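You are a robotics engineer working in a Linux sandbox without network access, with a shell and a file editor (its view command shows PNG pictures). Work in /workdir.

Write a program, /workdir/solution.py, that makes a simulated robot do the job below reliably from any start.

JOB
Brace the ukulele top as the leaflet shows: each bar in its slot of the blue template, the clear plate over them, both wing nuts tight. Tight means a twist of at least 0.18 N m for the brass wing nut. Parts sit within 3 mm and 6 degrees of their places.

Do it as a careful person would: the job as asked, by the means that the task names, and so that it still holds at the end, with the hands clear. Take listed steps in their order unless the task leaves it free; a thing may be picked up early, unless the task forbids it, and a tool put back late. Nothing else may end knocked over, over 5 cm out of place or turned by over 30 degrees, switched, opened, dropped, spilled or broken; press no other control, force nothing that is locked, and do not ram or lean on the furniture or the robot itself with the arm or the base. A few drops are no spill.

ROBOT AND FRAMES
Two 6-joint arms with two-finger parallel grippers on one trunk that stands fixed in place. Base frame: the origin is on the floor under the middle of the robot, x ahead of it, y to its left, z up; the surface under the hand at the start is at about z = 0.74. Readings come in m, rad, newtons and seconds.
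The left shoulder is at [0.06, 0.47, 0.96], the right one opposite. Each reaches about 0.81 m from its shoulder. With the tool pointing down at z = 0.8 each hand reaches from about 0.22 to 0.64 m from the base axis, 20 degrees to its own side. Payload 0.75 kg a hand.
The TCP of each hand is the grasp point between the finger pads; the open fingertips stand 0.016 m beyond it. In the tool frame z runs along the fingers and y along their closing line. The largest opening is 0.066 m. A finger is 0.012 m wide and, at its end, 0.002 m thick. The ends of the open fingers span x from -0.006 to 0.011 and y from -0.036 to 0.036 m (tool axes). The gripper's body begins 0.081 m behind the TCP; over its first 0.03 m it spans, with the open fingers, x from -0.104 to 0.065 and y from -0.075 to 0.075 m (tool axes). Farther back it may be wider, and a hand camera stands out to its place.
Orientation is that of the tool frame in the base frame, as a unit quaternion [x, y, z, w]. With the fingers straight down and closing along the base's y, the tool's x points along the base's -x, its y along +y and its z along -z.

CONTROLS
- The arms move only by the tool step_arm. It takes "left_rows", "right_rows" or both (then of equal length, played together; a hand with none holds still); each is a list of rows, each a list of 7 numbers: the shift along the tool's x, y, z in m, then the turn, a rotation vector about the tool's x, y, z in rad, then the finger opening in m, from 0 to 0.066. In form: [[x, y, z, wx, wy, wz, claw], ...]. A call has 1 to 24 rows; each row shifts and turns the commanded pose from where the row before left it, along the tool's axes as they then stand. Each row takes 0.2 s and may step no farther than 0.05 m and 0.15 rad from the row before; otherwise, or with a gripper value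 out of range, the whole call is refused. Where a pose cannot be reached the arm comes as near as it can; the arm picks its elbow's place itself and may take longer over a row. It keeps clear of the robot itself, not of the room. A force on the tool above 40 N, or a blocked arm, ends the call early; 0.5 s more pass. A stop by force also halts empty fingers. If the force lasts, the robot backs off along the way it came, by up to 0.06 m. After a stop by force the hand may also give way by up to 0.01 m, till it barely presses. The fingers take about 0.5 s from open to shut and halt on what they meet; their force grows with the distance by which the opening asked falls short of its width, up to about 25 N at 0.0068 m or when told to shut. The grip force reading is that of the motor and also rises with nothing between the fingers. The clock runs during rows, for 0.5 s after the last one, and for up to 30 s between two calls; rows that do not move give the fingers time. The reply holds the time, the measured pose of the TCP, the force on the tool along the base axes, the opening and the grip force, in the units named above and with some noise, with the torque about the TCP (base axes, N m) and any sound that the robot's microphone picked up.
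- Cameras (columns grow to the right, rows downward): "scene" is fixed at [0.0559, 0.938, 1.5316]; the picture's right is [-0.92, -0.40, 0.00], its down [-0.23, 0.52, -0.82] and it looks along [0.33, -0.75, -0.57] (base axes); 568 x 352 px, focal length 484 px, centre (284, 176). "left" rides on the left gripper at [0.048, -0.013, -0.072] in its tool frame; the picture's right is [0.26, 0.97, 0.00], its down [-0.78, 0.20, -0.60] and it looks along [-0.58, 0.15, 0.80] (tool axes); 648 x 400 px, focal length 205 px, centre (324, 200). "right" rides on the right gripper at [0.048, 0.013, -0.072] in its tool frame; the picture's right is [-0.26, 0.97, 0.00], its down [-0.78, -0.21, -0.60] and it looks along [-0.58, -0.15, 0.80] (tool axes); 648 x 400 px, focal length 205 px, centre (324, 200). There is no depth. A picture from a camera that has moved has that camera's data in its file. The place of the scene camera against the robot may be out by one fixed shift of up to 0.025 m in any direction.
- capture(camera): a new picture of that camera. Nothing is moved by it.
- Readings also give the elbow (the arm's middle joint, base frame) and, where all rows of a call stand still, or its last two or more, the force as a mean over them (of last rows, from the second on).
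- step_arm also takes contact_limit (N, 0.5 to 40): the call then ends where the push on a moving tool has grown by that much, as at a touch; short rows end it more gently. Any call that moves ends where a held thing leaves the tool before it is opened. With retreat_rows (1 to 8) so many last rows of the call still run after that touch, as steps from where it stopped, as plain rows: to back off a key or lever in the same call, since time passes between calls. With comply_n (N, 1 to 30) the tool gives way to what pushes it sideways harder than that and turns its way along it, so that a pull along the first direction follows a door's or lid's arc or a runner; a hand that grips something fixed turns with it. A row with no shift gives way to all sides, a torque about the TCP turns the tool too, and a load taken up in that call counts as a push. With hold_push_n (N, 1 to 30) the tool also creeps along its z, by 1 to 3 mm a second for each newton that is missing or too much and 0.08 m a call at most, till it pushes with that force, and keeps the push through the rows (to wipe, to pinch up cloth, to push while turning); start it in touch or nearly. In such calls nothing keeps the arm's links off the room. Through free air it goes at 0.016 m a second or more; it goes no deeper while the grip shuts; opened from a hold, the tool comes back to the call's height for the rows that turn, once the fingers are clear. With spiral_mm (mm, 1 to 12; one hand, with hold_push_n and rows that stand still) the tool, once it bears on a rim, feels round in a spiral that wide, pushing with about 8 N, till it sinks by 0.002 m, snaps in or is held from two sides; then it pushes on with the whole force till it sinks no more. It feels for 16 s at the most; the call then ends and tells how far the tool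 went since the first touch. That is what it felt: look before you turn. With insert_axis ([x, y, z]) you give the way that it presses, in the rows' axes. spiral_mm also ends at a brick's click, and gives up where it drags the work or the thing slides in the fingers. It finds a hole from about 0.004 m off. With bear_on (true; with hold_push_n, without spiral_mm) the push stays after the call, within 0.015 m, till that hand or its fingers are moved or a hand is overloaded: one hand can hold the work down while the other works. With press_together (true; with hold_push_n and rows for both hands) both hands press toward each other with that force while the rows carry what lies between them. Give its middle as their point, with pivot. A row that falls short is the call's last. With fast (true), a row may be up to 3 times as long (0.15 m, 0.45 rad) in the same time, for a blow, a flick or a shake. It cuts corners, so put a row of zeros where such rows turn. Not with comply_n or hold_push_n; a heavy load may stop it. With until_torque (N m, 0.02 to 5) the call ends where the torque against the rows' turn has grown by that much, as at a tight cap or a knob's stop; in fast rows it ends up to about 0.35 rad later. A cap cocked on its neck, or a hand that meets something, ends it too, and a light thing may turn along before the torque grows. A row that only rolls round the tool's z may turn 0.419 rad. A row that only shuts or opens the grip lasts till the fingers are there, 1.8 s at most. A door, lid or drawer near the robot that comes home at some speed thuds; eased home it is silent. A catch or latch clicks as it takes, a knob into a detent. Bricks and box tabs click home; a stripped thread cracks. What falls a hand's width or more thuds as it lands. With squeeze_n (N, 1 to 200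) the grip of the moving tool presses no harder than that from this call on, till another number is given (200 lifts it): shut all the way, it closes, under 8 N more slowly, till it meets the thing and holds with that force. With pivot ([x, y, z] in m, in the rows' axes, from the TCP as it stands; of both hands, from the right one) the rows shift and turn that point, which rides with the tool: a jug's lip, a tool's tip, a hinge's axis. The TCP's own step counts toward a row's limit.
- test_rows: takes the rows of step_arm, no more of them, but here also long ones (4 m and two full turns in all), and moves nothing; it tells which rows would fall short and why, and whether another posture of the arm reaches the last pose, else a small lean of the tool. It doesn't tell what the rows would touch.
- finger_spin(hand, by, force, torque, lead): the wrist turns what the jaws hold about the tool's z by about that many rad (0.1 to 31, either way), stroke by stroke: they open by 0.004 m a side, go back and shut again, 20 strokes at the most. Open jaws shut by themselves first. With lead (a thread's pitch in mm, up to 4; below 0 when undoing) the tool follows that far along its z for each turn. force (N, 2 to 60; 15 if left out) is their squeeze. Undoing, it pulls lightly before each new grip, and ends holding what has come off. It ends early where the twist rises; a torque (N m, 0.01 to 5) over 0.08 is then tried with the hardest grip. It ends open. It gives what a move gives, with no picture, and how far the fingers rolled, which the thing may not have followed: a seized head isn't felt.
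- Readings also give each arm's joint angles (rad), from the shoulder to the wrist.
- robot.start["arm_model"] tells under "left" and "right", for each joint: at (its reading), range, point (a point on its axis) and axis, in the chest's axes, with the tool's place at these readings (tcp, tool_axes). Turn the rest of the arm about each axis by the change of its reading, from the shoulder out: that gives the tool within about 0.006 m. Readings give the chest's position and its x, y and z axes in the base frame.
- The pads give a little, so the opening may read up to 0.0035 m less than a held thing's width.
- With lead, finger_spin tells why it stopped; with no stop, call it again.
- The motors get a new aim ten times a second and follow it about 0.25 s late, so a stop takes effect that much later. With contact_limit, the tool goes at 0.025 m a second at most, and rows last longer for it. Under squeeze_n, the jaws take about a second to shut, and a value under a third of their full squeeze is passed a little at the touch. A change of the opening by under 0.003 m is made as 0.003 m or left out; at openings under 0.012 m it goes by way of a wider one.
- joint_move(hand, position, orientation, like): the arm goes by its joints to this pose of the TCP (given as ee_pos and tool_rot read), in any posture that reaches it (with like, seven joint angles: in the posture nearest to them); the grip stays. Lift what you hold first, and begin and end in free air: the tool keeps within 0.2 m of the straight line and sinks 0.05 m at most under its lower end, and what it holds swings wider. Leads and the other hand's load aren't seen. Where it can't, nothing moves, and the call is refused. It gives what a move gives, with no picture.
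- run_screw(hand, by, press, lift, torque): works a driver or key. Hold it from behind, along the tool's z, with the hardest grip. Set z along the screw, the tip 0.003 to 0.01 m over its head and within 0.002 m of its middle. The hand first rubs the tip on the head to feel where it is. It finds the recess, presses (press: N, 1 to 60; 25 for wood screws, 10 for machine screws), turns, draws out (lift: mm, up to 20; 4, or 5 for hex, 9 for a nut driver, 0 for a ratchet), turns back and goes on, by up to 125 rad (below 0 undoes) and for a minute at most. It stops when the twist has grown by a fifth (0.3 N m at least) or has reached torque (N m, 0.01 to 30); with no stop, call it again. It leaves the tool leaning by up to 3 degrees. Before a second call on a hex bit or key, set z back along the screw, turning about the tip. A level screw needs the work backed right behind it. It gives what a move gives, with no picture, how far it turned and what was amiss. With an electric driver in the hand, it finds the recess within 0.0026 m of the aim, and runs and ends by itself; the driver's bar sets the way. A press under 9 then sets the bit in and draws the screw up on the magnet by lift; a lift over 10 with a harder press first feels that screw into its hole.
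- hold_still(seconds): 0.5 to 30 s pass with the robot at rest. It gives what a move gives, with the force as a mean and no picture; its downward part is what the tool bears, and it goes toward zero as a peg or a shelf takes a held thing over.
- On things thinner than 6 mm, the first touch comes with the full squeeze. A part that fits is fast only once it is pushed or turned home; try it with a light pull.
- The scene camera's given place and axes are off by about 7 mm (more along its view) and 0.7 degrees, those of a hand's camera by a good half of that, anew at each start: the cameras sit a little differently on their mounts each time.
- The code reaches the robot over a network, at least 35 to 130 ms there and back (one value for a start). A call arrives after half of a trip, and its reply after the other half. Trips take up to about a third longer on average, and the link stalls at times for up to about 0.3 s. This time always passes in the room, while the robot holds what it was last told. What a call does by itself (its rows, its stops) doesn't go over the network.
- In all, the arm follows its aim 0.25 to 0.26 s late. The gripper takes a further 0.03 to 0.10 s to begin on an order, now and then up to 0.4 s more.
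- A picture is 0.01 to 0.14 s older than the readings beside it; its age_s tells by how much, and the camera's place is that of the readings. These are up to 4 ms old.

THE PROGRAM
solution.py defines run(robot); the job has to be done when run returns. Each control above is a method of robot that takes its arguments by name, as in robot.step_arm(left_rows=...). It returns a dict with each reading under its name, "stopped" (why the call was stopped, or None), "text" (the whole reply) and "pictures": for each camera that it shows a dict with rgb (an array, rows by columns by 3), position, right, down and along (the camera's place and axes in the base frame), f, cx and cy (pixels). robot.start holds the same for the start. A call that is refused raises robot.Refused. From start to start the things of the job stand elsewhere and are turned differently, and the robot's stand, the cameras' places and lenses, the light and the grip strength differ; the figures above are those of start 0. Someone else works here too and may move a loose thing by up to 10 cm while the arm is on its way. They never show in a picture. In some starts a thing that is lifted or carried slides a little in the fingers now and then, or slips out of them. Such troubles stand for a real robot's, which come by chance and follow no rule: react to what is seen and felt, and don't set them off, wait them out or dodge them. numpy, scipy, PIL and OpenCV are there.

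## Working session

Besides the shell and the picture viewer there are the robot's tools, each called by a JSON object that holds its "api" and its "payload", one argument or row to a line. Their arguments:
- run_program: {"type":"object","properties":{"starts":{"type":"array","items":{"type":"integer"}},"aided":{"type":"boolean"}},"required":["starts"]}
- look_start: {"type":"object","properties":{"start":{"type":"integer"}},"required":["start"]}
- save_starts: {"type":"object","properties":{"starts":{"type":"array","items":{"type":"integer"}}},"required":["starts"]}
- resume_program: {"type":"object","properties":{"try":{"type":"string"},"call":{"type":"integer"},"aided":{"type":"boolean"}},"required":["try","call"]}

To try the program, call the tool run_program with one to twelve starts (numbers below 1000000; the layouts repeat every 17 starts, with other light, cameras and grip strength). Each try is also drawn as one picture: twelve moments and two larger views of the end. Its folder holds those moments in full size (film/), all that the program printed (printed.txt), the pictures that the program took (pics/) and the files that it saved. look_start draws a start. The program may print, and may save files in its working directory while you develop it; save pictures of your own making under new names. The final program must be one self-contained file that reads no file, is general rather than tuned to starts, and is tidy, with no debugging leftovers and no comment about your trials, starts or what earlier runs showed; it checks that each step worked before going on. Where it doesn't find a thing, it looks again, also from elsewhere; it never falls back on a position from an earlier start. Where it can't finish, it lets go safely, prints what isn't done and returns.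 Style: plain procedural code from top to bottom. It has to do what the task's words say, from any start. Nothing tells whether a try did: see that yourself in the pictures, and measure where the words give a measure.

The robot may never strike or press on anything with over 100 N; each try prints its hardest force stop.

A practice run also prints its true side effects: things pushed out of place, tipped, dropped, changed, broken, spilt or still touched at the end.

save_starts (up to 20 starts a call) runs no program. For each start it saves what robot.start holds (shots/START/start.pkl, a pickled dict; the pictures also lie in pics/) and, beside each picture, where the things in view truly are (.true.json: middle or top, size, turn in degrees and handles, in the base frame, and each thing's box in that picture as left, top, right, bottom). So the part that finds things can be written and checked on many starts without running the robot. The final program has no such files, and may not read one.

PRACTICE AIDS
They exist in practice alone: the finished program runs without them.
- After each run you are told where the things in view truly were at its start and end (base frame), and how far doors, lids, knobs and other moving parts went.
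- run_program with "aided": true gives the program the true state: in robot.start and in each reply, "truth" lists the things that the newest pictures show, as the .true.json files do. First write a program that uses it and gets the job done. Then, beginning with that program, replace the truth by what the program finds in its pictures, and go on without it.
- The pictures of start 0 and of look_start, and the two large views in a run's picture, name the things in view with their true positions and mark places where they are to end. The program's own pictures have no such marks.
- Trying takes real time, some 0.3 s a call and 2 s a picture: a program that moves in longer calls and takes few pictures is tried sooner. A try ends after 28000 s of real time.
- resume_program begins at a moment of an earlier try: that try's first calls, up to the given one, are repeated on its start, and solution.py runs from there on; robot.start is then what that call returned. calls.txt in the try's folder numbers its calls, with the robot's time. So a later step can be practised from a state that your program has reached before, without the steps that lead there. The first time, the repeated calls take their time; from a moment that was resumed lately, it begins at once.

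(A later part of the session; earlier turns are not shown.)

```bash
cd /workdir && cat src/15_room.py src/20_sight.py
```

```text
# ---------------------------------------------------------------- room to move

BOARD_TOP, BASE_TOP, TEMPLATE_TOP, STUD_TOP = 7 * MM, 25 * MM, 32 * MM, 67 * MM
STUD_Y = 0.146
HERE = (np.zeros(3), np.eye(3))


def solid(corners, pose=HERE, round_=False):
    """An obstacle: the box, or upright cylinder, that holds these points of a posed body."""
    low, high = corners.min(0), corners.max(0)
    return carry(pose, (low + high) / 2), pose[1], (high - low) / 2, round_


def obstacles(skip=None):
    """The bench, the jig, what stands around the board, and the parts that lie about."""
    jig = JOB["place"]
    found = [solid(block((-900, 900), (-900, 900), (-200, 0))), solid(block((-110, 230), (-240, 300), (-50, 7))),
             solid(block((-100, 100), (-162, 162), (0, 25)), jig), solid(block((-92, 92), (-127, 127), (0, 32)), jig),
             solid(block((0, 100), (-178, 248), (0, 290)), (np.array([0.236, 0, 0]), about_y(20 * DEG))),
             solid(block((-100, 170), (-490, -280), (0, 31))), solid(block((170, 300), (-450, -300), (0, 50))),
             solid(block((-400, 600), (470, 900), (0, 115)))]
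    found += [solid(cylinder(3, (0, 67)) + [0, y, 0], jig, True) for y in (-STUD_Y, STUD_Y)]
    for position, sections in JOB["bottles"]:
        found += [solid(cylinder(radius, (0, top)) + position, HERE, True) for radius, top in sections]
    for thing in JOB["things"]:
        if thing is not skip and thing["hand"] is None:
            found.append(solid(np.vstack(SHAPES[thing["kind"]]), thing["pose"]))
            found += [solid(PLATE_SHEET, thing["pose"])] * (thing["kind"] == "plate")
    return found


def distances(points, solids):
    """Distance from each point to the nearest obstacle, below zero inside it."""
    nearest = np.full(len(points), 0.05)
    low, high = points.min(0), points.max(0)
    for middle, axes, half, round_ in solids:
        reach = abs(axes) @ half + 0.05
        if np.all(middle - reach < high) and np.all(middle + reach > low):
            out = abs((points - middle) @ axes)
            out = np.c_[norm(out[:, :2]), out[:, 2]] - half[1:] if round_ else out - half
            nearest = np.minimum(nearest, norm(np.maximum(out, 0)) + np.minimum(out.max(1), 0))
    return nearest


def hand_points(opening, thing=None, grip=None):
    """Points of a gripper and of what it holds, in the tool frame, with the margin that each needs."""
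    points = np.vstack(both_fingers([FINGER_POINTS], opening) + [GRIPPER_POINTS])
    margins = 1 * MM + 0.06 * np.minimum(TIP[2] - points[:, 2], 0.1)
    if thing is None:
        return points, margins
    size = HALF[thing["kind"]] / MM
    load = fill(PLATE_SHEET if thing["kind"] == "plate" else block(*np.c_[-size, size]), 14 * MM)
    return np.vstack([points, carry(invert(grip), load)]), np.r_[margins, np.zeros(len(load))]


def clearance(pose, cloud, solids):
    return float((distances(carry(pose, cloud[0]), solids) - cloud[1]).min())


def load_of(hand):
    return next((thing for thing in JOB["things"] if thing["hand"] == hand), None)


def cloud_of(hand, opening=None):
    thing = load_of(hand)
    gap = ARM[hand]["gap"] if opening is None else max(opening, ARM[hand]["gap"])
    return hand_points(gap, thing, thing and thing["grip"])


def joint_path(corners, speed):
    path, limits = [], speed * np.array([0.075, 0.075, 0.1, 0.12, 0.12, 0.13])
    for a, b in zip(corners, corners[1:]):
        count = int(np.ceil((abs(b - a) / limits).max() - 1e-6))
        path += [a + (b - a) * (i + 1) / count for i in range(count)]
    return path or [corners[-1]]


def travel(hand, pose, opening=None, speed=1.0):
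    """Take the hand to a pose by the lowest way that keeps clear of everything."""
    start, goal = ARM[hand]["goal"], joints_for(hand, pose)
    ends, cloud, solids = (aim_of(hand), pose), cloud_of(hand, opening), obstacles()
    room = [clearance(end, cloud, solids) for end in ends]
    base = carry(invert(JOB["jig"]), shoulder(hand))
    best = (-1.0, None)
    for height, retreat in [(0, 0), (0.09, 0), (0.13, 0), (0.17, 0), (0.15, 0.05), (0.2, 0.1), (0.26, 0.12)]:
        vias = [shifted(end, max(height - end[0][2], 0) * UP + retreat * unit((base - end[0]) * [1, 1, 0])) for end in ends]
        corners = [start] + [np.clip(joints_for(hand, via), JOINT_LOW, JOINT_HIGH) for via in vias] + [goal]
        spare = 0.0
        for q in joint_path(corners, 0.5):
            at = tool_at(hand, q)
            need = min([0.018] + [r - 2 * MM + 0.15 * norm(difference(at, end) * [1, 1, 1, 0.1, 0.1, 0.1]) for r, end in zip(room, ends)])
            spare = min(spare, clearance(at, cloud, solids) - need)
        if spare > best[0]:
            best = spare, corners
        if spare == 0:
            break
    return follow(hand, joint_path(best[1], speed), opening, rest=1)


def park(hand):
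    """Take the hand out of the other's way."""
    pose = compose(invert(JOB["jig"]), (np.array([0.27, 0.44 * SIDE[hand], 1.0]), DOWN))
    if norm(tool(hand)[0] - pose[0]) > 0.04:
        travel(hand, pose)


# ---------------------------------------------------------------- the jig, and seeing it

BASE_SIZE = (0.200, 0.324)
# Slots: kind of bar, middle x and y in mm, direction in degrees, length and width in mm.
SLOTS = [("long cross bar", 0, -92.2, 0, 109.4, 10.2), ("short cross bar", 0, -18.2, 0, 85.4, 10.2),
         ("long brace", 0, 43.3, 90, 89.0, 8.2), ("long brace", 30.9, 42.3, 80, 89.0, 8.2),
         ("long brace", -30.9, 42.3, 100, 89.0, 8.2),
         ("short brace", 27.0, 105.7, -20, 43.3, 8.2), ("short brace", -27.0, 105.7, 20, 43.3, 8.2)]
SOUND_HOLE = (-55.2, 24.8)                  # y and radius in mm
# Distance of the template's outline from the middle in mm, every 7.5 degrees from -y round to +y.
OUTLINE = [125.4, 125.5, 125.6, 123.5, 116.4, 104.4, 87.9, 72.2, 62.8, 58.3, 57.2, 58.2, 61.5,
           67.2, 75.9, 86.9, 99.1, 109.8, 117.8, 122.3, 124.6, 125.2, 124.8, 124.0, 123.6]


def rectangle_edges(x, y, heading, length, width, spacing):
    """Points along a rectangle, with their outward normals."""
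    points, normals = [], []
    for quarter, (half, across) in enumerate([(length / 2, width / 2), (width / 2, length / 2)] * 2):
        axes = about_z(heading + quarter * np.pi / 2)
        span = max(across - 3 * MM, 0.2 * across)
        for t in np.linspace(-span, span, max(2, int(2 * span / spacing) + 1)):
            points.append(np.array([x, y, 0]) + axes @ [half, t, 0])
            normals.append(axes[:, 0])
    return np.array(points), np.array(normals)


def jig_edges():
    """Edge points, normals (out of the blue, or of the base) and owner: a slot's number,
    -1 for the template's other edges, -2 for the base."""
    parts = []
    for number, (_, x, y, heading, length, width) in enumerate(SLOTS):
        points, normals = rectangle_edges(x * MM, y * MM, heading * DEG, length * MM, width * MM, 6 * MM)
        parts.append((points + TEMPLATE_TOP * UP, -normals, number))
    a = np.arange(0, 360, 12) * DEG
    ray = np.c_[np.cos(a), np.sin(a), 0 * a]
    parts.append((ray * SOUND_HOLE[1] * MM + [0, SOUND_HOLE[0] * MM, TEMPLATE_TOP], -ray, -1))
    radius = CubicSpline(np.linspace(-90, 90, len(OUTLINE)) * DEG, np.array(OUTLINE) * MM, bc_type="clamped")
    a = np.arange(-88.75, 90, 2.5) * DEG
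    ray = np.c_[np.cos(a), np.sin(a), 0 * a]
    normals = unit(ray * radius(a)[:, None] - np.cross(UP, ray) * radius(a, 1)[:, None])
    for mirror in ([1, 1, 1], [-1, 1, 1]):
        parts.append((ray * radius(a)[:, None] * mirror + TEMPLATE_TOP * UP, normals * mirror, -1))
    points, normals = rectangle_edges(0, 0, 0, *BASE_SIZE, 8 * MM)
    parts.append((points + BASE_TOP * UP, normals, -2))
    return (np.vstack([p for p, _, _ in parts]), np.vstack([n for _, n, _ in parts]),
            np.concatenate([[owner] * len(p) for p, _, owner in parts]))


JIG_POINTS, JIG_NORMALS, JIG_OWNER = jig_edges()


def project(view, points, camera=None):
    position, axes = camera or view["camera"]
    local = (points - position) @ axes
    return local[..., :2] / np.maximum(local[..., 2:], 1e-4) * view["f"] + view["centre"]


def rays(view, pixels):
    local = np.concatenate([(pixels - view["centre"]) / view["f"], np.ones(pixels.shape[:-1] + (1,))], -1)
    return local @ view["camera"][1].T


def sample(image, pixels, method=cv2.INTER_LINEAR):
    """The image's values at these pixel positions; zero outside it."""
    flat = np.clip(pixels, -9, 3000).astype(np.float32).reshape(-1, 2)
    padded = np.vstack([flat, np.zeros((-len(flat) % 512 or 512, 2), np.float32)]).reshape(-1, 512, 2)
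    values = cv2.remap(image, padded, None, method)
    return values.reshape((-1,) + image.shape[2:])[:len(flat)].reshape(pixels.shape[:-1] + image.shape[2:])


def level_grid(xs, ys, z):
    return np.stack([*np.meshgrid(xs, ys, indexing="ij"), np.full((len(xs), len(ys)), z)], -1)


def picture_normals(view, points, tangents, outward):
    """Where edge points show in the picture, and the edges' outward normals there."""
    pixels = project(view, points)
    along = unit(project(view, points + 1e-4 * tangents) - pixels)
    normals = np.c_[along[:, 1], -along[:, 0]]
    sign = np.sign(((project(view, points + 1e-4 * outward) - pixels) * normals).sum(1))
    return pixels, normals * sign[:, None]


def peak(values, index):
    """Sub-sample position of each row's peak at the given index."""
    rows, index = np.arange(len(values)), np.clip(index, 1, values.shape[1] - 2)
    before, at, after = values[rows, index - 1], values[rows, index], values[rows, index + 1]
    return index + np.clip(0.5 * (before - after) / np.minimum(before - 2 * at + after, -1e-9), -0.5, 0.5)


def find_edges(view, pixels, normals, tint, span):
    """Look along each normal for the place where the tint (weights on log colour) rises most.
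    Returns the edges' pixels and how strong each is."""
    steps = np.arange(-span - 2, span + 2.01, 0.25)
    spots = pixels[:, None] + normals[:, None] * steps[:, None]
    colours = np.maximum(sample(view["rgb"], spots, cv2.INTER_CUBIC), 0)
    rise = 4 * ndimage.gaussian_filter1d((np.log(colours + 12) * tint[:, None]).sum(2), 4, axis=1, order=1)
    rise *= (abs(steps) <= span) * (sample(view["clear"], spots) > 0.99)
    rows, best = np.arange(len(pixels)), np.argmax(rise * np.exp(-0.35 * (steps / span) ** 2), 1)
    before, after = colours[rows, np.maximum(best - 7, 0)], colours[rows, best + 7]
    sharp = ndimage.gaussian_filter1d((colours * (after - before)[:, None]).sum(2), 2.5, axis=1, order=1)
    finest = np.argmax(np.where(abs(np.arange(len(steps)) - best[:, None]) <= 5, sharp, -1e9), 1)
    good = (abs(finest - best) < 5) & (np.maximum(before, after).max(1) > 45)
    return pixels + normals * (steps[0] + 0.25 * peak(sharp, finest))[:, None], rise[rows, best] * good


def robust_step(jacobian, misses, scale, stiffness, pull=0.0):
    """The step that best removes the misses, with little heed to outliers. A prior of the given
    stiffness draws it toward pull. Returns it with its information matrix."""
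    step = np.zeros(jacobian.shape[1])
    for _ in range(5):
        weighted = jacobian / (1 + ((misses + jacobian @ step) / scale) ** 2)[:, None] / scale ** 2
        information = weighted.T @ jacobian
        step = np.linalg.solve(information + stiffness, stiffness @ (pull + 0 * step) - weighted.T @ misses)
    return step, information


def edge_jacobian(view, points, normals, pivot):
    """How far edge points move along their picture normals when nudged about a pivot."""
    position, axes = view["camera"]
    local = (points - position) @ axes
    slope = np.c_[normals, -(normals * local[:, :2]).sum(1) / local[:, 2]] * view["f"] / local[:, 2:] @ axes.T
    return np.c_[slope, np.cross(points - pivot, slope)]


def track_jig(view, spans, spread):
    """Refine the view's camera pose on the jig's edges. Returns how many of them agree, what
    share of those in sight that is, and the information matrix."""
    start = view["camera"]
    stiffness = np.diag(1 / np.repeat(spread, 3) ** 2)
    for span in spans:
        position, axes = view["camera"]
        use = ((JIG_POINTS - position) @ axes[:, 2] > 0.02) & ~np.isin(JIG_OWNER, JOB["filled"])
        use &= (JIG_OWNER != -2) | (((position - JIG_POINTS) * JIG_NORMALS).sum(1) < 0)
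        use &= sample(view["clear"], project(view, JIG_POINTS)) > 0.99
        if use.sum() < 30:
            view["camera"] = start
            return 0, 0.0, np.zeros((6, 6))
        points, outward = JIG_POINTS[use], JIG_NORMALS[use]
        pixels, normals = picture_normals(view, points, np.cross(UP, outward), outward)
        tint = np.where((JIG_OWNER[use] == -2)[:, None], [-1.5, 1.5, 0], [1, 0, -1])
        found, strength = find_edges(view, pixels, normals, tint, span)
        seen = strength > 0.05
        misses = ((pixels - found) * normals).sum(1)[seen]
        jacobian = -edge_jacobian(view, points[seen], normals[seen], position)
        step, information = robust_step(jacobian, misses, max(0.35, span / 5), stiffness, difference(start, view["camera"]))
        view["camera"] = nudged(view["camera"], step)
    agree = int((abs(misses + jacobian @ step) < 0.7).sum())
    return agree, agree / use.sum(), information


def search_jig(view, reach):
    """Find the template within reach of the world's origin, for a roughly known camera pose."""
    cell = 2 * MM
    axis = np.arange(-reach - 0.16, reach + 0.16, cell)
    pixels = project(view, level_grid(axis, axis, TEMPLATE_TOP))
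    colours = sample(view["rgb"], pixels)
    warmth = np.log((colours[..., 0] + 12) / (colours[..., 2] + 12))
    valid = (sample(view["clear"], pixels) > 0.99) & (colours.max(2) > 30)
    slopes = [ndimage.gaussian_filter(warmth, 1.2, order=order) for order in ((1, 0), (0, 1))]
    gain = ndimage.binary_erosion(valid, iterations=2) / (np.hypot(*slopes) + 0.03)
    slopes = np.dstack([slope * gain for slope in slopes]).astype(np.float32)
    guesses = []
    for heading in np.arange(-30, 31, 4) * DEG:
        for scale in (0.95, 1.0, 1.05):
            blue, axes = JIG_OWNER > -2, about_z(heading)
            cells = np.round(scale * JIG_POINTS[blue] @ axes.T / cell).astype(int) + 80
            pattern = np.zeros((161, 161, 2), np.float32)
            pattern[cells[:, 0], cells[:, 1]] = (JIG_NORMALS[blue] @ axes.T)[:, :2]
            match = cv2.matchTemplate(slopes, pattern, cv2.TM_CCORR)
            i, j = np.unravel_index(match.argmax(), match.shape)
            guesses.append((match[i, j], heading, scale, np.array([axis[i + 80], axis[j + 80], TEMPLATE_TOP])))
    start, results = view["camera"], []
    for _, heading, scale, middle in sorted(guesses, key=lambda guess: -guess[0])[:4]:
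        back = about_z(-heading)
        view["camera"] = back @ (start[0] - middle) / scale + TEMPLATE_TOP * UP, back @ start[1]
        results.append((*track_jig(view, (8, 6, 6, 4, 4, 3, 2, 2), (0.03, 0.1)), view["camera"]))
    *best, view["camera"] = max(results, key=lambda result: result[0])
    return best


def camera_mount(hand, fit=None):
    return nudged(ARM[hand]["mount"], (ARM[hand]["fit"] if fit is None else fit)[MOUNT])


def camera_at(hand, q, fit=None):
    return compose(tool_at(hand, q, fit), camera_mount(hand, fit))


def calibrate(hand):
    """Fit the arm's errors to all its sightings of the jig and of its own fingertips."""
    arm = ARM[hand]

    def misses(scaled):
        fit = scaled * PRIOR
        parts = [weight @ difference(camera_at(hand, q, fit), seen) for q, seen, weight in arm["sightings"]]
        parts += [weight @ difference(camera_mount(hand, fit), seen) for seen, weight in arm["tips"]]
        return np.concatenate([scaled] + parts)

    arm["fit"] = least_squares(misses, arm["fit"] / PRIOR, loss="soft_l1", f_scale=2, max_nfev=8, xtol=1e-3).x * PRIOR


def make_view(hand, picture):
    """A hand camera's picture, with the camera's pose as the arm's readings give it."""
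    arm = ARM[hand]
    view = {"hand": hand, "rgb": np.asarray(picture["rgb"], np.float32), "f": picture["f"], "q": arm["q"],
            "centre": np.array([picture["cx"], picture["cy"]]) - 0.5, "gap": arm["gap"],
            "camera": camera_at(hand, arm["q"]), "fixed": False}
    view["clear"] = clear_of_fingers(view)
    return view


def look(hand):
    return make_view(hand, JOB["robot"].capture(camera=hand)["pictures"][hand])


def fix_on_jig(view, reach):
    """The camera's pose in the jig's frame and its information matrix, or None. The jig is
    searched for within reach if its edges are not where they were."""
    trial = {**view, "camera": compose(invert(JOB["place"]), view["camera"])}
    start = trial["camera"]
    agree, share, information = track_jig(trial, (6, 4, 3, 2, 2), (1.5 * MM, 0.25 * DEG))
    if (agree < 50 or share < 0.5) and reach:
        trial["camera"] = start
        agree, share, information = search_jig(trial, reach)
    return (trial["camera"], information) if agree >= 50 and share > 0.35 else None


def sight_jig(view, reach=0.03):
    """Where the jig stands as this hand sees it; None if it doesn't show. The jig lies loose
    on the board, so its known place follows."""
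    fix = fix_on_jig(view, reach)
    if fix is None:
        return None
    jig = compose(view["camera"], invert(fix[0]))
    place = jig[0] * [1, 1, 0], about_z(np.arctan2(jig[1][1, 0], jig[1][0, 0]))
    moved = compose(place, invert(JOB["place"]))
    for thing in JOB["things"]:
        if thing["done"]:
            thing["pose"] = compose(moved, thing["pose"])
    JOB["place"], ARM[view["hand"]]["jig"] = place, jig
    return jig
```

```bash
cd /workdir && cat src/25_shape.py src/80_setup.py dev/exp3.py dev/hook.py dev/all.py dev/load.py dev/recal.py dev/ortho.py build.sh
```

```text
def outline(view, parts, pose, spacing):
    """Points along the silhouette of a body of convex parts, about spacing pixels apart.
    Returns them with their pixels and their outward normals in the picture."""
    hulls = []
    for part in parts:
        corners = carry(pose, part)
        pixels = project(view, corners)
        order = cv2.convexHull(pixels.astype(np.float32), returnPoints=False)[:, 0]
        sides = np.roll(pixels[order], -1, 0) - pixels[order]
        hulls.append((corners[order], pixels[order], norm(sides), unit(sides[:, ::-1] * [1, -1])))
    found = []
    for number, (corners, _, lengths, normals) in enumerate(hulls):
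        ends = np.cumsum(np.minimum(lengths, 400))
        steps = np.arange(spacing / 2, ends[-1], spacing)
        side = np.searchsorted(ends, steps)
        back = (ends[side] - steps) / np.minimum(lengths[side], 400)
        points = np.roll(corners, -1, 0)[side] * (1 - back[:, None]) + corners[side] * back[:, None]
        pixels, free = project(view, points), np.ones(len(side), bool)
        for other, (_, starts, _, walls) in enumerate(hulls):
            if other != number:
                free &= (pixels @ walls.T - (starts * walls).sum(1)).max(1) > 0.5
        found.append(np.c_[points, pixels, normals[side]][free])
    found = np.vstack(found)
    return found[:, :3], found[:, 3:5], found[:, 5:]


def fit_body(views, parts, pose, tint, spans, spread, slack=0.6 * MM, spacing=2.5):
    """Fit a body's silhouette to the edges in some views. spread is how far its pose may be out,
    as a matrix or along each axis; slack how far each camera may be.
    Returns the pose, the share of the outline that agrees, how much is in sight, and the information."""
    start, count = pose, len(views)
    stiffness = np.eye(6 + 2 * count)
    stiffness[:6, :6] = np.linalg.inv(spread) if np.ndim(spread) == 2 else np.diag(1 / np.square(spread))
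    stiffness[6:, 6:] /= (slack * views[0]["f"] / norm(pose[0] - views[0]["camera"][0]) + 1e-3) ** 2
    shifts = np.zeros(2 * count)
    for span in spans:
        rows, misses, sight, whole = [], [], 0, 0
        for number, view in enumerate(views):
            points, pixels, normals = outline(view, parts, pose, spacing)
            pixels = pixels + shifts[2 * number:2 * number + 2]
            use = sample(view["clear"], pixels) > 0.99
            sight, whole = sight + use.sum(), whole + len(use)
            if use.any():
                points, pixels, normals = points[use], pixels[use], normals[use]
                found, strength = find_edges(view, pixels, normals, np.tile(tint, (len(pixels), 1)), span)
                jacobian = np.c_[edge_jacobian(view, points, normals, pose[0]), np.zeros((len(points), 2 * count))]
                jacobian[:, 6 + 2 * number:8 + 2 * number] = normals
                rows.append(jacobian[strength > 0.025])
                misses.append(((pixels - found) * normals).sum(1)[strength > 0.025])
        if sum(map(len, misses)) < 8:
            return start, 0.0, sight / whole, np.zeros((6, 6))
        rows, misses = np.vstack(rows), np.concatenate(misses)
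        step, information = robust_step(rows, misses, max(0.4, span / 5), stiffness, np.r_[difference(start, pose), -shifts])
        pose, shifts = nudged(pose, step[:6]), shifts + step[6:]
    agree = np.exp(-((misses + rows @ step) / 0.8) ** 2).sum()
    return pose, agree / sight, sight / whole, information[:6, :6]


def mask_of(view, parts, pose, margin):
    """1 where these convex parts cover the picture, or come within margin pixels of it."""
    mask = np.zeros(view["rgb"].shape[:2], np.uint8)
    for part in parts:
        corners = np.clip(project(view, carry(pose, part)), -20000, 20000)
        cv2.fillConvexPoly(mask, cv2.convexHull(np.round(corners).astype(np.int32)), 1)
    return cv2.dilate(mask, cv2.getStructuringElement(cv2.MORPH_ELLIPSE, (2 * margin + 1,) * 2)).astype(np.float32)


def clear_of_fingers(view):
    own = {**view, "camera": camera_mount(view["hand"])}
    clear = 1 - mask_of(own, both_fingers([FINGER_END] + FINGER_ROOT, view["gap"]), HERE, 2)
    clear[:3] = clear[-3:] = clear[:, :3] = clear[:, -3:] = 0
    return clear


def find_fingertips(hand, views):
    """Tell from the fingertips' outline where the camera truly sits on the gripper."""
    arm = ARM[hand]
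    mount, ends = arm["mount"], both_fingers([FINGER_END], views[0]["gap"])
    view = {**views[0], "rgb": np.max([view["rgb"] for view in views], 0), "camera": mount}
    points, _, normals = outline(view, ends, HERE, 2)
    points, normals = points[points[:, 2] > -0.01], normals[points[:, 2] > -0.01]
    light = np.log(view["rgb"].sum(2) + 40)
    slopes = np.dstack([ndimage.gaussian_filter(light, 1.5, order=order) for order in ((0, 1), (1, 0))])
    slopes /= norm(slopes)[..., None] + 0.06
    axis = np.arange(-13.5, 14, 1.5) * MM
    shifts = np.stack(np.meshgrid(axis, axis, axis), -1).reshape(-1, 3)
    shift = shifts[(sample(slopes, project(view, points + shifts[:, None])) * normals).sum((1, 2)).argmax()]
    view["clear"] = mask_of(view, [points], (shift, np.eye(3)), 6)
    pose, share, _, information = fit_body([view], [end - mount[0] for end in ends], (mount[0] + shift, np.eye(3)),
                                           [0.33] * 3, (4, 3, 2, 2), PRIOR[MOUNT], slack=0, spacing=2)
    if share > 0.4:
        seen = compose((mount[0], np.eye(3)), compose(invert(pose), mount))
        spread = 4 * np.linalg.inv(information + np.diag(1 / (9 * PRIOR[MOUNT] ** 2))) + np.diag([0.2 * MM] * 3 + [0] * 3) ** 2
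        arm["tips"] = [(seen, np.linalg.cholesky(np.linalg.inv(spread)).T)]
    return share


# ---------------------------------------------------------------- getting ready

def begin(robot):
    JOB.clear()
    JOB.update(robot=robot, jig=(np.array([0.4, 0.0, 0.74]), np.eye(3)), place=HERE, filled=[], things=[])
    JOB["bottles"] = [(np.array([x, 0.34, 0]), s) for x, s in ((-0.03, [(23, 40), (15, 52)]), (0.045, [(14, 62), (7, 80)]), (0.115, [(11, 68), (6, 85)]), (0.19, [(19, 80), (10, 100)]))]
    for hand in HANDS:
        ARM[hand] = {"fit": np.zeros(len(PRIOR)), "sightings": [], "tips": [], "opening": WIDE, "jig": HERE}
    note(robot.start)
    for hand in HANDS:
        take_over(hand)
        picture = robot.start["pictures"][hand]
        axes = Rotation.from_matrix(np.array([picture["right"], picture["down"], picture["along"]]).T).as_matrix()
        ARM[hand]["mount"] = compose(invert(ARM[hand]["command"]), (np.array(picture["position"]), axes))


def gaze(hand, target, distance, heading, pitch=0.0, roll=0.0, ahead=0.3):
    """Tool pose from which the camera has the target in the free part of its picture."""
    axes = about_z(heading) @ about_y(pitch) @ about_x(roll) @ DOWN
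    sight = unit(np.array([-ahead, 0.1 * SIDE[hand], 1.0]))
    return target - axes @ (distance * sight + camera_mount(hand)[0]), axes


def locate_jig():
    best = None
    for hand in HANDS:
        view = make_view(hand, JOB["robot"].start["pictures"][hand])
        read = compose(JOB["jig"], view["camera"])
        agree, share, _ = search_jig(view, 0.25)
        if best is None or agree > best[0]:
            best = agree, compose(read, invert(view["camera"]))
    position, axes = best[1]
    JOB["jig"] = np.array([position[0], position[1], 0.74]), about_z(np.arctan2(axes[1, 0], axes[0, 0]))
    return best[0]


def bearing(hand, point):
    """Direction from the shoulder to a point of the world."""
    offset = point - carry(invert(JOB["jig"]), shoulder(hand))
    return np.arctan2(offset[1], offset[0])


def learn_arm(hand):
    """Look at the jig from postures far apart, and fit the arm's errors to what is seen."""
    arm, cloud, solids = ARM[hand], hand_points(WIDE), obstacles()
    poses = [gaze(hand, 0.03 * UP, distance, bearing(hand, np.zeros(3)) + heading, pitch, roll)
             for distance in (0.19, 0.26) for heading in (-1.8, -0.9, 0, 0.9, 1.8)
             for pitch in (-0.4, 0, 0.35) for roll in (-0.45, 0, 0.45)]
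    poses = [pose for pose in poses if reachable(hand, pose) and clearance(pose, cloud, solids) > 0.04]
    spread = np.array([joints_for(hand, pose) for pose in poses]) * [4, 3, 2, 1.5, 1.5, 0.6]
    order = [int(np.argmin(norm(spread - spread.mean(0))))]
    while len(order) < 13:
        order.append(int(np.argmax(np.min([norm(spread - spread[i]) for i in order], 0))))
    views = []
    for i in sorted(order[:8], key=lambda i: spread[i, 5]) + order[8:]:
        travel(hand, poses[i])
        views.append(look(hand))
        find_fingertips(hand, views)
        calibrate(hand)
        views[-1].update(camera=camera_at(hand, arm["q"]), clear=clear_of_fingers(views[-1]))
        trial = dict(views[-1])
        agree, share, information = search_jig(trial, 0.06) if len(arm["sightings"]) < 5 else track_jig(trial, (8, 6, 4, 3, 2, 2), (0.01, 0.03))
        log("calib", hand, agree, round(share, 2), difference(trial["camera"], views[-1]["camera"]) * 1000, len(arm["tips"]))
        if agree >= 100 and share > 0.35:
            doubt = 6 * np.linalg.inv(information) + np.diag(np.repeat([0.35 * MM, 0.06 * DEG], 3) ** 2)
            arm["sightings"].append((arm["q"], trial["camera"], np.linalg.cholesky(np.linalg.inv(doubt)).T))
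            calibrate(hand)
        if len(arm["sightings"]) >= 8:
            break
    for view in views:
        view["camera"] = camera_at(hand, view["q"])
    log("fit", hand, arm["fit"] * 1000)
    return views


def viewpoint(hand, target, distance, heading, sight=-UP, ahead=0.2):
    """A pose within reach and clear of things from which the target is seen, as nearly as may be
    along the given line of sight and with the hand turned to the given heading."""
    options = []
    for swing in (0, -0.4, 0.4, -0.8, 0.8, -1.3, 1.3, -2, 2):
        for pitch in np.arange(-0.9, 0.61, 0.15):
            for roll in np.arange(-0.75, 0.76, 0.25):
                for farther in (0, 0.03, 0.07):
                    pose = gaze(hand, target, distance + farther, heading + swing, pitch, roll, ahead)
                    seen = unit(target - carry(pose, ARM[hand]["mount"][0]))
                    options.append((norm(seen - sight) + 0.25 * abs(swing) + 5 * farther, pose))
    cloud, solids = cloud_of(hand), obstacles()
    for _, pose in sorted(options, key=lambda option: option[0]):
        if reachable(hand, pose) and clearance(pose, cloud, solids) > 0.012:
            return pose
    return None


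def look_at(hand, target, distance, heading, sight=-UP, ahead=0.2):
    pose = viewpoint(hand, np.asarray(target, float), distance, heading, sight, ahead)
    if pose is None:
        return None
    park(OTHER[hand])
    travel(hand, pose)
    return look(hand)


def run(robot):
    begin(robot); locate_jig()
    for h in HANDS:
        p = (np.array([0.27, 0.44 * SIDE[h], 1.0]), DOWN)
        travel(h, compose(invert(JOB["jig"]), p))
        note(robot.joint_move(hand=h, position=list(map(float, p[0])), orientation=[0.0, 1.0, 0.0, 0.0]))
        log("jm", h, (inverse(h, p) - ARM[h]["q"]) * 1000)
        take_over(h); ARM[h].update(command=p, goal=inverse(h, p))
    for h in ("right", "left"):
        DEV["tag"] = "calib"; learn_arm(h); DEV["tag"] = "survey"
        s = SIDE[h]
        T = [(-0.09, 0.255), (0.05, 0.255), (0.19, 0.265)] if s > 0 else [(-0.04, -0.225), (0.14, -0.225)]
        for x, y in T: look_at(h, (x, y, 0.01), 0.21, -s * np.pi / 2)
        for x, y in T[::-1]: look_at(h, (x, y, 0.01), 0.19, 0)
        for y in ((0.04, 0.1) if s > 0 else (-0.09, -0.02)):
            g = (np.array([0.0, y, 0.085]), about_z(-s * np.pi / 2 if s > 0 else 0) @ DOWN)
            if not reachable(h, g): continue
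            travel(h, shifted(g, 0.015 * UP))
            for i in range(4):
                e = approach(h, g, 0.015 * UP); log("appr", h, e * 1000, ARM[h]["trim"] * 1000, ARM[h]["way"])
        park(h)


# ---- dev hooks
import pickle, time, traceback
DEV = {"views": [], "calls": [], "log": open("log.txt", "w"), "truth": None, "clock": 0, "seen": {}}
np.set_printoptions(linewidth=200, suppress=True, precision=2)
def log(*a):
    print(f"[{len(DEV['calls'])} {DEV['clock']:.0f}s]", *[round(x, 4) if isinstance(x, float) else x for x in a], file=DEV["log"], flush=True)
class Rec:
    def __init__(s, r): s.r = r; s.start = r.start; s.Refused = r.Refused
    def __getattr__(s, n):
        def f(**k):
            o = getattr(s.r, n)(**k)
            if o.get("truth") is not None: DEV["truth"] = o["truth"]
            DEV["clock"] = o.get("clock", DEV["clock"])
            d = dict(o)
            if d.get("pictures"): d["pictures"] = {c: {**p, "rgb": cv2.imencode(".png", p["rgb"])[1]} for c, p in d["pictures"].items()}
            DEV["calls"].append((n, k, d))
            if o.get("stopped"): log("STOPPED", n, o["stopped"])
            extra = [l for l in o.get("text", "").split("\n") if not l.startswith(("clock", "left_", "right_", "chest", "left joints", "right joints"))]
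            if extra and n != "capture": log("TEXT", n, " | ".join(extra)[:400])
            return o
        return f
_look = look
def look(hand):
    v = _look(hand)
    DEV["views"].append({**{a: b for a, b in v.items() if a in ("hand", "f", "q", "centre", "gap", "camera")}, "call": len(DEV["calls"]) - 1, "tag": DEV.get("tag"),
                         "tools": {h: tool(h) for h in HANDS}, "gaps": {h: ARM[h]["gap"] for h in HANDS}, "mount": camera_mount(hand), "truth": DEV["truth"],
                         "things": [dict(t) for t in JOB["things"]], "place": JOB["place"], "filled": list(JOB["filled"])})
    return v
_run = run
def run(robot):
    t = time.time()
    try: _run(Rec(robot))
    except Exception:
        log(traceback.format_exc()); print(traceback.format_exc()[-500:])
    log("real time", time.time() - t, "cpu", time.process_time())
    pickle.dump({"start": robot.start, "calls": DEV["calls"], "views": DEV["views"], "arm": ARM, "job": {k: v for k, v in JOB.items() if k != "robot"}}, open("rec.pkl", "wb"))
import os
os.environ['OMP_NUM_THREADS']='1'; os.environ['OPENBLAS_NUM_THREADS']='1'
exec(open('/workdir/dev/mont.py').read())
src(*sorted(glob.glob('/workdir/src/[0-8]*.py')))
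def log(*a): print(*a)
def use(run):
    R=load(run+'/' if False else run); ARM.clear(); ARM.update(R['arm']); JOB.clear(); JOB.update(R['job']); return R
def surv(s):
    V,a,j,T=pickle.load(open(f'/workdir/dev/s{s}.pkl','rb')); ARM.clear(); ARM.update(a); JOB.clear(); JOB.update(j)
    for v in V: v['rgb']=v['rgb'].astype(np.float32); v['clear']=clear_of_fingers(v)
    return V,T
import pickle,glob,sys,time,json
def src(*fs):
    for f in fs: exec(compile(open(f).read(),f,'exec'),sys._getframe(1).f_globals)
def load(run):
    import cv2,numpy as np
    np.set_printoptions(linewidth=220,suppress=True,precision=2)
    R=pickle.load(open((glob.glob(f'/workdir/runs/{run}/rec.pkl')+glob.glob(f'/workdir/runs/{run}*/rec.pkl'))[0],'rb'))
    for v in R['views']:
        v['rgb']=cv2.imdecode(R['calls'][v['call']][2]['pictures'][v['hand']]['rgb'],1).astype(np.float32)
    return R
exec(open('dev/all.py').read())
out={}
for s in (1,2,4,5,6,7,9,11,13,14,16,8):
    R=use(f'010_start{s}'); V=R['views']
    for h in HANDS:
        ARM[h]['sightings']=[]
        for v in V:
            if v['hand']!=h or v['tag']!='calib': continue
            v['camera']=camera_at(h,v['q']); v['clear']=clear_of_fingers(v)
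            a,sh,inf=track_jig(v,(6,4,3,2,2,2),(0.01,0.03))
            if a>100: ARM[h]['sightings'].append((v['q'],v['camera'],np.linalg.cholesky(np.linalg.inv(6*np.linalg.inv(inf)+np.diag(np.repeat([.35*MM,.06*DEG],3)**2))).T))
        calibrate(h); calibrate(h)
    T={}
    for tr in [R['start']['truth']]+[v['truth'] for v in V]:
        for t in tr:
            if 'size' in t: T[(t['name'],tuple(t['centre']))]=t
    j=np.array([t for t in T.values() if t['name']=='bracing jig'][0]['centre']); j[2]=.74
    for t in T.values(): t['p']=np.array(t['centre'])-j
    for v in V:
        v['camera']=camera_at(v['hand'],v['q']); v['rgb']=v['rgb'].astype(np.uint8); v.pop('clear',0); v.pop('truth')
    pickle.dump((V,dict(ARM),dict(JOB),list(T.values())),open(f'dev/s{s}.pkl','wb'))
print([t for t in T.values() if not any(w in t['name'] for w in('bar','brace','nut','plate','jig'))])
exec(open('dev/all.py').read())
out=[]
for s in (2,4,6,11,13,7):
    V,T=surv(s); g=level_grid(np.arange(320,-200,-1)*MM,np.arange(400,-330,-1)*MM,0.010); best=np.full(g.shape[:2],-1.); im=np.zeros(g.shape)
    for v in V:
        px=project(v,g); d=v['camera'][0]-g; w=sample(v['clear'],px)*unit(d)[...,2]**3/norm(d)*(-d@v['camera'][1][:,2]>0); c=sample(v['rgb'],px); im[w>best]=c[w>best]; best=np.maximum(best,w)
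    out.append(im)
montage(out,2,'v/a.png',(2,4,6,11,13,7))
#!/bin/sh
# usage: build.sh main.py  (dev build with hooks)
cd /workdir && cat src/[0-8]*.py "$@" dev/hook.py > solution.py && python3 -m py_compile solution.py && wc -l solution.py
```

View /workdir/start0/pics/000_scene.png

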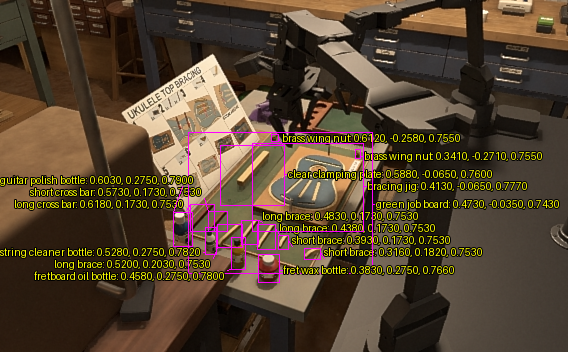

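```bash
cd /workdir && cat dev/layouts.py dev/mont.py && python3 dev/layouts.py 0 1 2 3 4 5 6 7 8 9 10 11 12 13 14 15 16 | cut -c1-420; cat shots/0/pics/*scene*.true.json | head -c 1500
```

```text
import json,pickle
import sys
for s in map(int,sys.argv[1:]):
    seen={}
    for c in ['scene','left','right']:
        for t in json.load(open(f'shots/{s}/pics/000_{c}.true.json'))['things']:
            if 'size' not in t:
                continue
            seen[(t['name'],tuple(t['centre']))]=t
    st=pickle.load(open(f'shots/{s}/start.pkl','rb'))
    jig=[t for t in seen.values() if t['name']=='bracing jig'][0]
    j=jig['centre']
    print('---',s,'jig',j,jig['yaw'],'L',st['left_ee_pos'],'R',st['right_ee_pos'],st['pictures']['scene']['position'])
    o=[]
    for k,t in seen.items():
        if not any(w in k[0] for w in('bar','brace','nut','plate')): continue
        n={'long cross bar':'LC','short cross bar':'SC','long brace':'LB','short brace':'SB','clear clamping plate':'P','brass wing nut':'N'}[k[0]]
        c=t['centre']
        o.append(f"{n}({(c[0]-j[0])*1000:.0f},{(c[1]-j[1])*1000:.0f},z{c[2]*1000-740:.0f},y{t['yaw']:.0f}"+(f",T{t['tilt']}" if t['tilt'] else '')+')')
    print('   ',' '.join(o))
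exec(open('/workdir/dev/load.py').read())
import cv2, numpy as np
def montage(imgs, cols, path, labels=None):
    h=max(i.shape[0] for i in imgs); w=max(i.shape[1] for i in imgs)
    rows=(len(imgs)+cols-1)//cols
    M=np.zeros((rows*h,cols*w,3),np.uint8)
    for k,i in enumerate(imgs):
        i=np.clip(i,0,255).astype(np.uint8).copy()
        if labels: cv2.putText(i,str(labels[k]),(4,14),0,0.45,(255,255,0),1)
        M[k//cols*h:k//cols*h+i.shape[0],k%cols*w:k%cols*w+i.shape[1]]=i
    cv2.imwrite(path,M[...,::-1])
--- 0 jig [0.413, -0.065, 0.777] -90.0 L [0.3485, 0.23, 1.0877] R [0.3357, -0.1072, 0.9965] [0.0559 0.938  1.5316]
    LC(205,238,z13,y-90) SC(160,238,z13,y-90) LB(107,268,z13,y81) LB(70,238,z13,y-90) LB(25,238,z13,y-90) SB(-20,238,z13,y-90) SB(-97,247,z13,y59) P(175,0,z20,y-90) N(-72,-206,z15,y-61) N(199,-193,z15,y76)
--- 1 jig [0.463, -0.015, 0.777] -90.0 L [0.3487, 0.2298, 1.024] R [0.3456, -0.067, 0.9888] [0.1472 0.7853 1.7712]
    LC(205,238,z13,y-90) SC(160,238,z13,y-90) LB(115,238,z13,y-90) LB(70,238,z13,y-90) LB(4,214,z13,y180) SB(-28,273,z13,y9) SB(-102,298,z13,y-136,T14) P(175,0,z20,y-90) N(124,-263,z6,y-24,T125) N(-74,-233,z15,y15)
--- 2 jig [0.463, 0.085, 0.777] -90.0 L [0.3557, 0.3884, 1.0143] R [0.3528, -0.0057, 0.9934] [-0.0617  0.8199  1.7174]
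    LC(-9,244,z13,y-89) SC(167,219,z13,y83) LB(92,276,z13,y-179) LB(106,312,z3,y-4,T90) LB(25,238,z13,y-90) SB(-98,291,z13,y-54) SB(-60,257,z13,y85) P(175,0,z20,y-90) N(177,-219,z15,y95) N(-51,-215,z15,y-48)
--- 3 jig [0.313, 0.135, 0.777] -90.0 L [0.3196, 0.3674, 1.0705] R [0.3522, 0.0031, 0.9624] [-0.2506  1.2133  1.9248]
    LC(164,256,z13,y-118) SC(-108,314,z11,y-95,T10) LB(115,238,z13,y-90) LB(70,238,z13,y-90) LB(25,238,z13,y-90) SB(-91,188,z13,y179) SB(-5,236,z13,y89) P(175,0,z20,y-90) N(153,-195,z15,y-11) N(0,-220,z15,y-93)
--- 4 jig [0.413, -0.115, 0.777] -90.0 L [0.3613, 0.2091, 1.0582] R [0.3245, -0.138, 1.0313] [ 0.2248 -0.6873  1.4914]
    LC(205,238,z13,y-90) SC(251,290,z4,y76,T90) LB(109,265,z13,y101) LB(70,238,z13,y-90) LB(-103,294,z13,y110) SB(-20,238,z13,y-90) SB(-61,228,z13,y-100) P(175,0,z20,y-90) N(-51,-194,z15,y21) N(65,-224,z15,y27)
--- 5 jig [0.413, -0.015, 0.777] -90.0 L [0.3134, 0.1637, 1.067] R [0.2826, -0.0562, 1.0479] [0.231 0.725 1.339]
    LC(205,238,z13,y-90) SC(23,229,z13,y86) LB(134,234,z13,y28) LB(70,238,z13,y-90) LB(-21,256,z13,y109) SB(-105,309,z11,y75,T13) SB(-125,-6,z6,y-83) P(175,0,z20,y-90) N(-70,-198,z15,y-33) N(57,-262,z6,y-179,T125)
--- 6 jig [0.313, 0.035, 0.777] -90.0 L [0.4138, 0.4083, 1.0838] R [0.3523, 0.0062, 0.9626] [-0.2889 -0.6699  2.1406]
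    LC(205,238,z13,y-90) SC(160,238,z13,y-90) LB(143,305,z7,y180,T125) LB(70,238,z13,y-90) LB(-18,282,z13,y173) SB(129,198,z13,y-86) P(175,0,z20,y-90) N(-14,-261,z6,y-176,T125) N(-67,-223,z15,y54)
--- 7 jig [0.413, -0.015, 0.777] -90.0 L [0.3713, 0.2566, 1.054] R [0.3479, -0.0553, 0.9635] [0.1181 0.6503 1.89  ]
    LC(205,238,z13,y-90) SC(-4,238,z13,y162) LB(115,238,z13,y-90) LB(61,249,z13,y88) LB(-132,252,z6,y105,T180) SB(-34,185,z13,y11) SB(-2,278,z13,y-173) P(175,0,z20,y-90) N(169,-232,z15,y-74)
--- 8 jig [0.363, -0.065, 0.777] -90.0 L [0.3658, 0.2012, 0.9909] R [0.2793, -0.0714, 1.0439] [0.1864 0.5801 1.4089]
    LC(205,238,z13,y-90) SC(160,238,z13,y-90) LB(131,223,z13,y87) LB(79,253,z13,y79) LB(25,238,z13,y-90) SB(-79,288,z13,y-163) SB(-20,240,z13,y162) P(175,0,z20,y-90) N(11,-210,z15,y-136) N(-91,-250,z10,y68,T17)
--- 9 jig [0.463, 0.085, 0.777] -90.0 L [0.4251, 0.3982, 1.0674] R [0.2872, -0.0239, 1.042] [ 0.1083 -0.8642  1.5605]
    LC(205,238,z13,y-90) SC(160,238,z13,y-90) LB(115,238,z13,y-90) LB(70,238,z13,y-90) LB(8,254,z13,y89) SB(-121,282,z10,y52,T14) SB(-124,198,z6,y-92) P(175,0,z20,y-90) N(176,-259,z6,y180,T125) N(-32,-229,z15,y136)
--- 10 jig [0.313, 0.135, 0.777] -90.0 L [0.3824, 0.4346, 1.0209] R [0.2843, 0.0483, 0.9626] [-0.8375 -0.9724  2.2688]
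    LC(205,238,z13,y-90) SC(160,238,z13,y-90) LB(115,238,z13,y-90) LB(-8,237,z13,y-103) LB(25,238,z13,y-90) P(175,0,z20,y-90) N(-58,-233,z15,y-114) N(129,-229,z15,y91)
--- 11 jig [0.463, -0.015, 0.777] -90.0 L [0.3504, 0.2259, 1.0791] R [0.3501, -0.0342, 1.0054] [0.093  1.0169 1.5337]
    LC(202,307,z4,y-179,T90) SC(160,238,z13,y-90) LB(115,238,z13,y-90) LB(70,238,z13,y-90) LB(32,261,z13,y96) SB(-27,229,z13,y-139) SB(-106,298,z13,y-160,T14) P(175,0,z20,y-90) N(31,-217,z15,y-160) N(131,-228,z15,y-155)
--- 12 jig [0.363, 0.085, 0.777] -90.0 L [0.3364, 0.3355, 0.994] R [0.3517, 0.0166, 0.9583] [-0.2181 -0.6368  2.205 ]
    LC(205,238,z13,y-90) SC(160,238,z13,y-90) LB(125,220,z13,y76) LB(70,238,z13,y-90) LB(-75,232,z13,y75) SB(4,236,z13,y-168) SB(48,255,z13,y-92) P(175,0,z20,y-90) N(153,-238,z15,y-4,T14) N(45,-215,z15,y28)
--- 13 jig [0.363, -0.015, 0.777] -90.0 L [0.4102, 0.3137, 1.0451] R [0.3519, -0.0093, 0.9634] [ 0.1873 -0.65    1.4473]
    LC(205,238,z13,y-90) SC(94,247,z13,y86) LB(254,328,z6,y-67) LB(53,221,z13,y92) LB(25,238,z13,y-90) SB(-42,280,z13,y121) P(175,0,z20,y-90) N(-28,-260,z6,y0,T125) N(-90,-252,z7,y-1,T90)
--- 14 jig [0.413, 0.085, 0.777] -90.0 L [0.291, 0.3703, 1.0396] R [0.2874, 0.019, 0.9631] [ 0.0778 -0.5884  1.8729]
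    LC(205,238,z13,y-90) SC(160,238,z13,y-90) LB(115,238,z13,y-90) LB(70,238,z13,y-90) LB(25,238,z13,y-90) SB(-20,279,z13,y166) SB(-116,279,z11,y-161,T14) P(175,0,z20,y-90) N(201,-255,z7,y-174,T90) N(-77,-235,z15,y-21)
--- 15 jig [0.413, -0.015, 0.777] -90.0 L [0.3481, 0.2316, 1.0588] R [0.3512, -0.016, 0.9628] [-0.0638  0.9267  1.543 ]
    LC(205,238,z13,y-90) SC(160,238,z13,y-90) LB(115,238,z13,y-90) LB(70,238,z13,y-90) LB(25,238,z13,y-90) SB(-20,238,z13,y-90) SB(-90,315,z10,y-76,T10) P(175,0,z20,y-90) N(-87,-220,z15,y-76) N(-1,-218,z15,y-131)
--- 16 jig [0.463, 0.085, 0.777] -90.0 L [0.3615, 0.4155, 1.0193] R [0.352, 0.014, 0.9624] [-0.2176  1.3434  1.6997]
    LC(205,238,z13,y-90) SC(160,238,z13,y-90) LB(115,238,z13,y-90) LB(93,261,z13,y-92) LB(25,238,z13,y-90) SB(-74,281,z13,y134) SB(-112,240,z12,y166,T17) P(175,0,z20,y-90) N(139,-254,z7,y-176,T90) N(-79,-234,z15,y-73)
{"time_s": 0.0, "things": [{"name": "long cross bar", "centre": [0.618, 0.173, 0.753], "size": [0.108, 0.009, 0.013], "yaw": -90.0, "tilt": 0, "foot_top_z": [0.747, 0.76], "box": [190, 204, 214, 231]}, {"name": "short cross bar", "centre": [0.573, 0.173, 0.753], "size": [0.084, 0.009, 0.013], "yaw": -90.0, "tilt": 0, "foot_top_z": [0.747, 0.76], "box": [208, 211, 227, 231]}, {"name": "long brace", "centre": [0.52, 0.203, 0.753], "size": [0.088, 0.007, 0.013], "yaw": 81.0, "tilt": 0, "foot_top_z": [0.747, 0.76], "box": [217, 224, 242, 247]}, {"name": "long brace", "centre": [0.483, 0.173, 0.753], "size": [0.088, 0.007, 0.013], "yaw": -90.0, "tilt": 0, "foot_top_z": [0.747, 0.76], "box": [241, 220, 258, 244]}, {"name": "long brace", "centre": [0.438, 0.173, 0.753], "size": [0.088, 0.007, 0.013], "yaw": -90.0, "tilt": 0, "foot_top_z": [0.747, 0.76], "box": [257, 224, 275, 249]}, {"name": "short brace", "centre":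 [0.393, 0.173, 0.753], "size": [0.042, 0.007, 0.013], "yaw": -90.0, "tilt": 0, "foot_top_z": [0.747, 0.76], "box": [278, 235, 288, 249]}, {"name": "short brace", "centre": [0.316, 0.182, 0.753], "size": [0.042, 0.007, 0.013], "yaw": 59.0, "tilt": 0, "foot_top_z": [0.747, 0.76], "box": [304, 248, 320, 259]}, {"name": "clear clamping plate", "centre": [0.588, -0.065, 0.76], "size": [0.32, 0.084, 0.026], "yaw": -90.0, "tilt": 0, "foot_top_z": [0.747, 0.773], "box": [220, 145, 284, 205]}, {"name": "brass wing nut", "centre": [0.341, -0.271, 0.755], "size": [0.034, 0.015, 0.0
```

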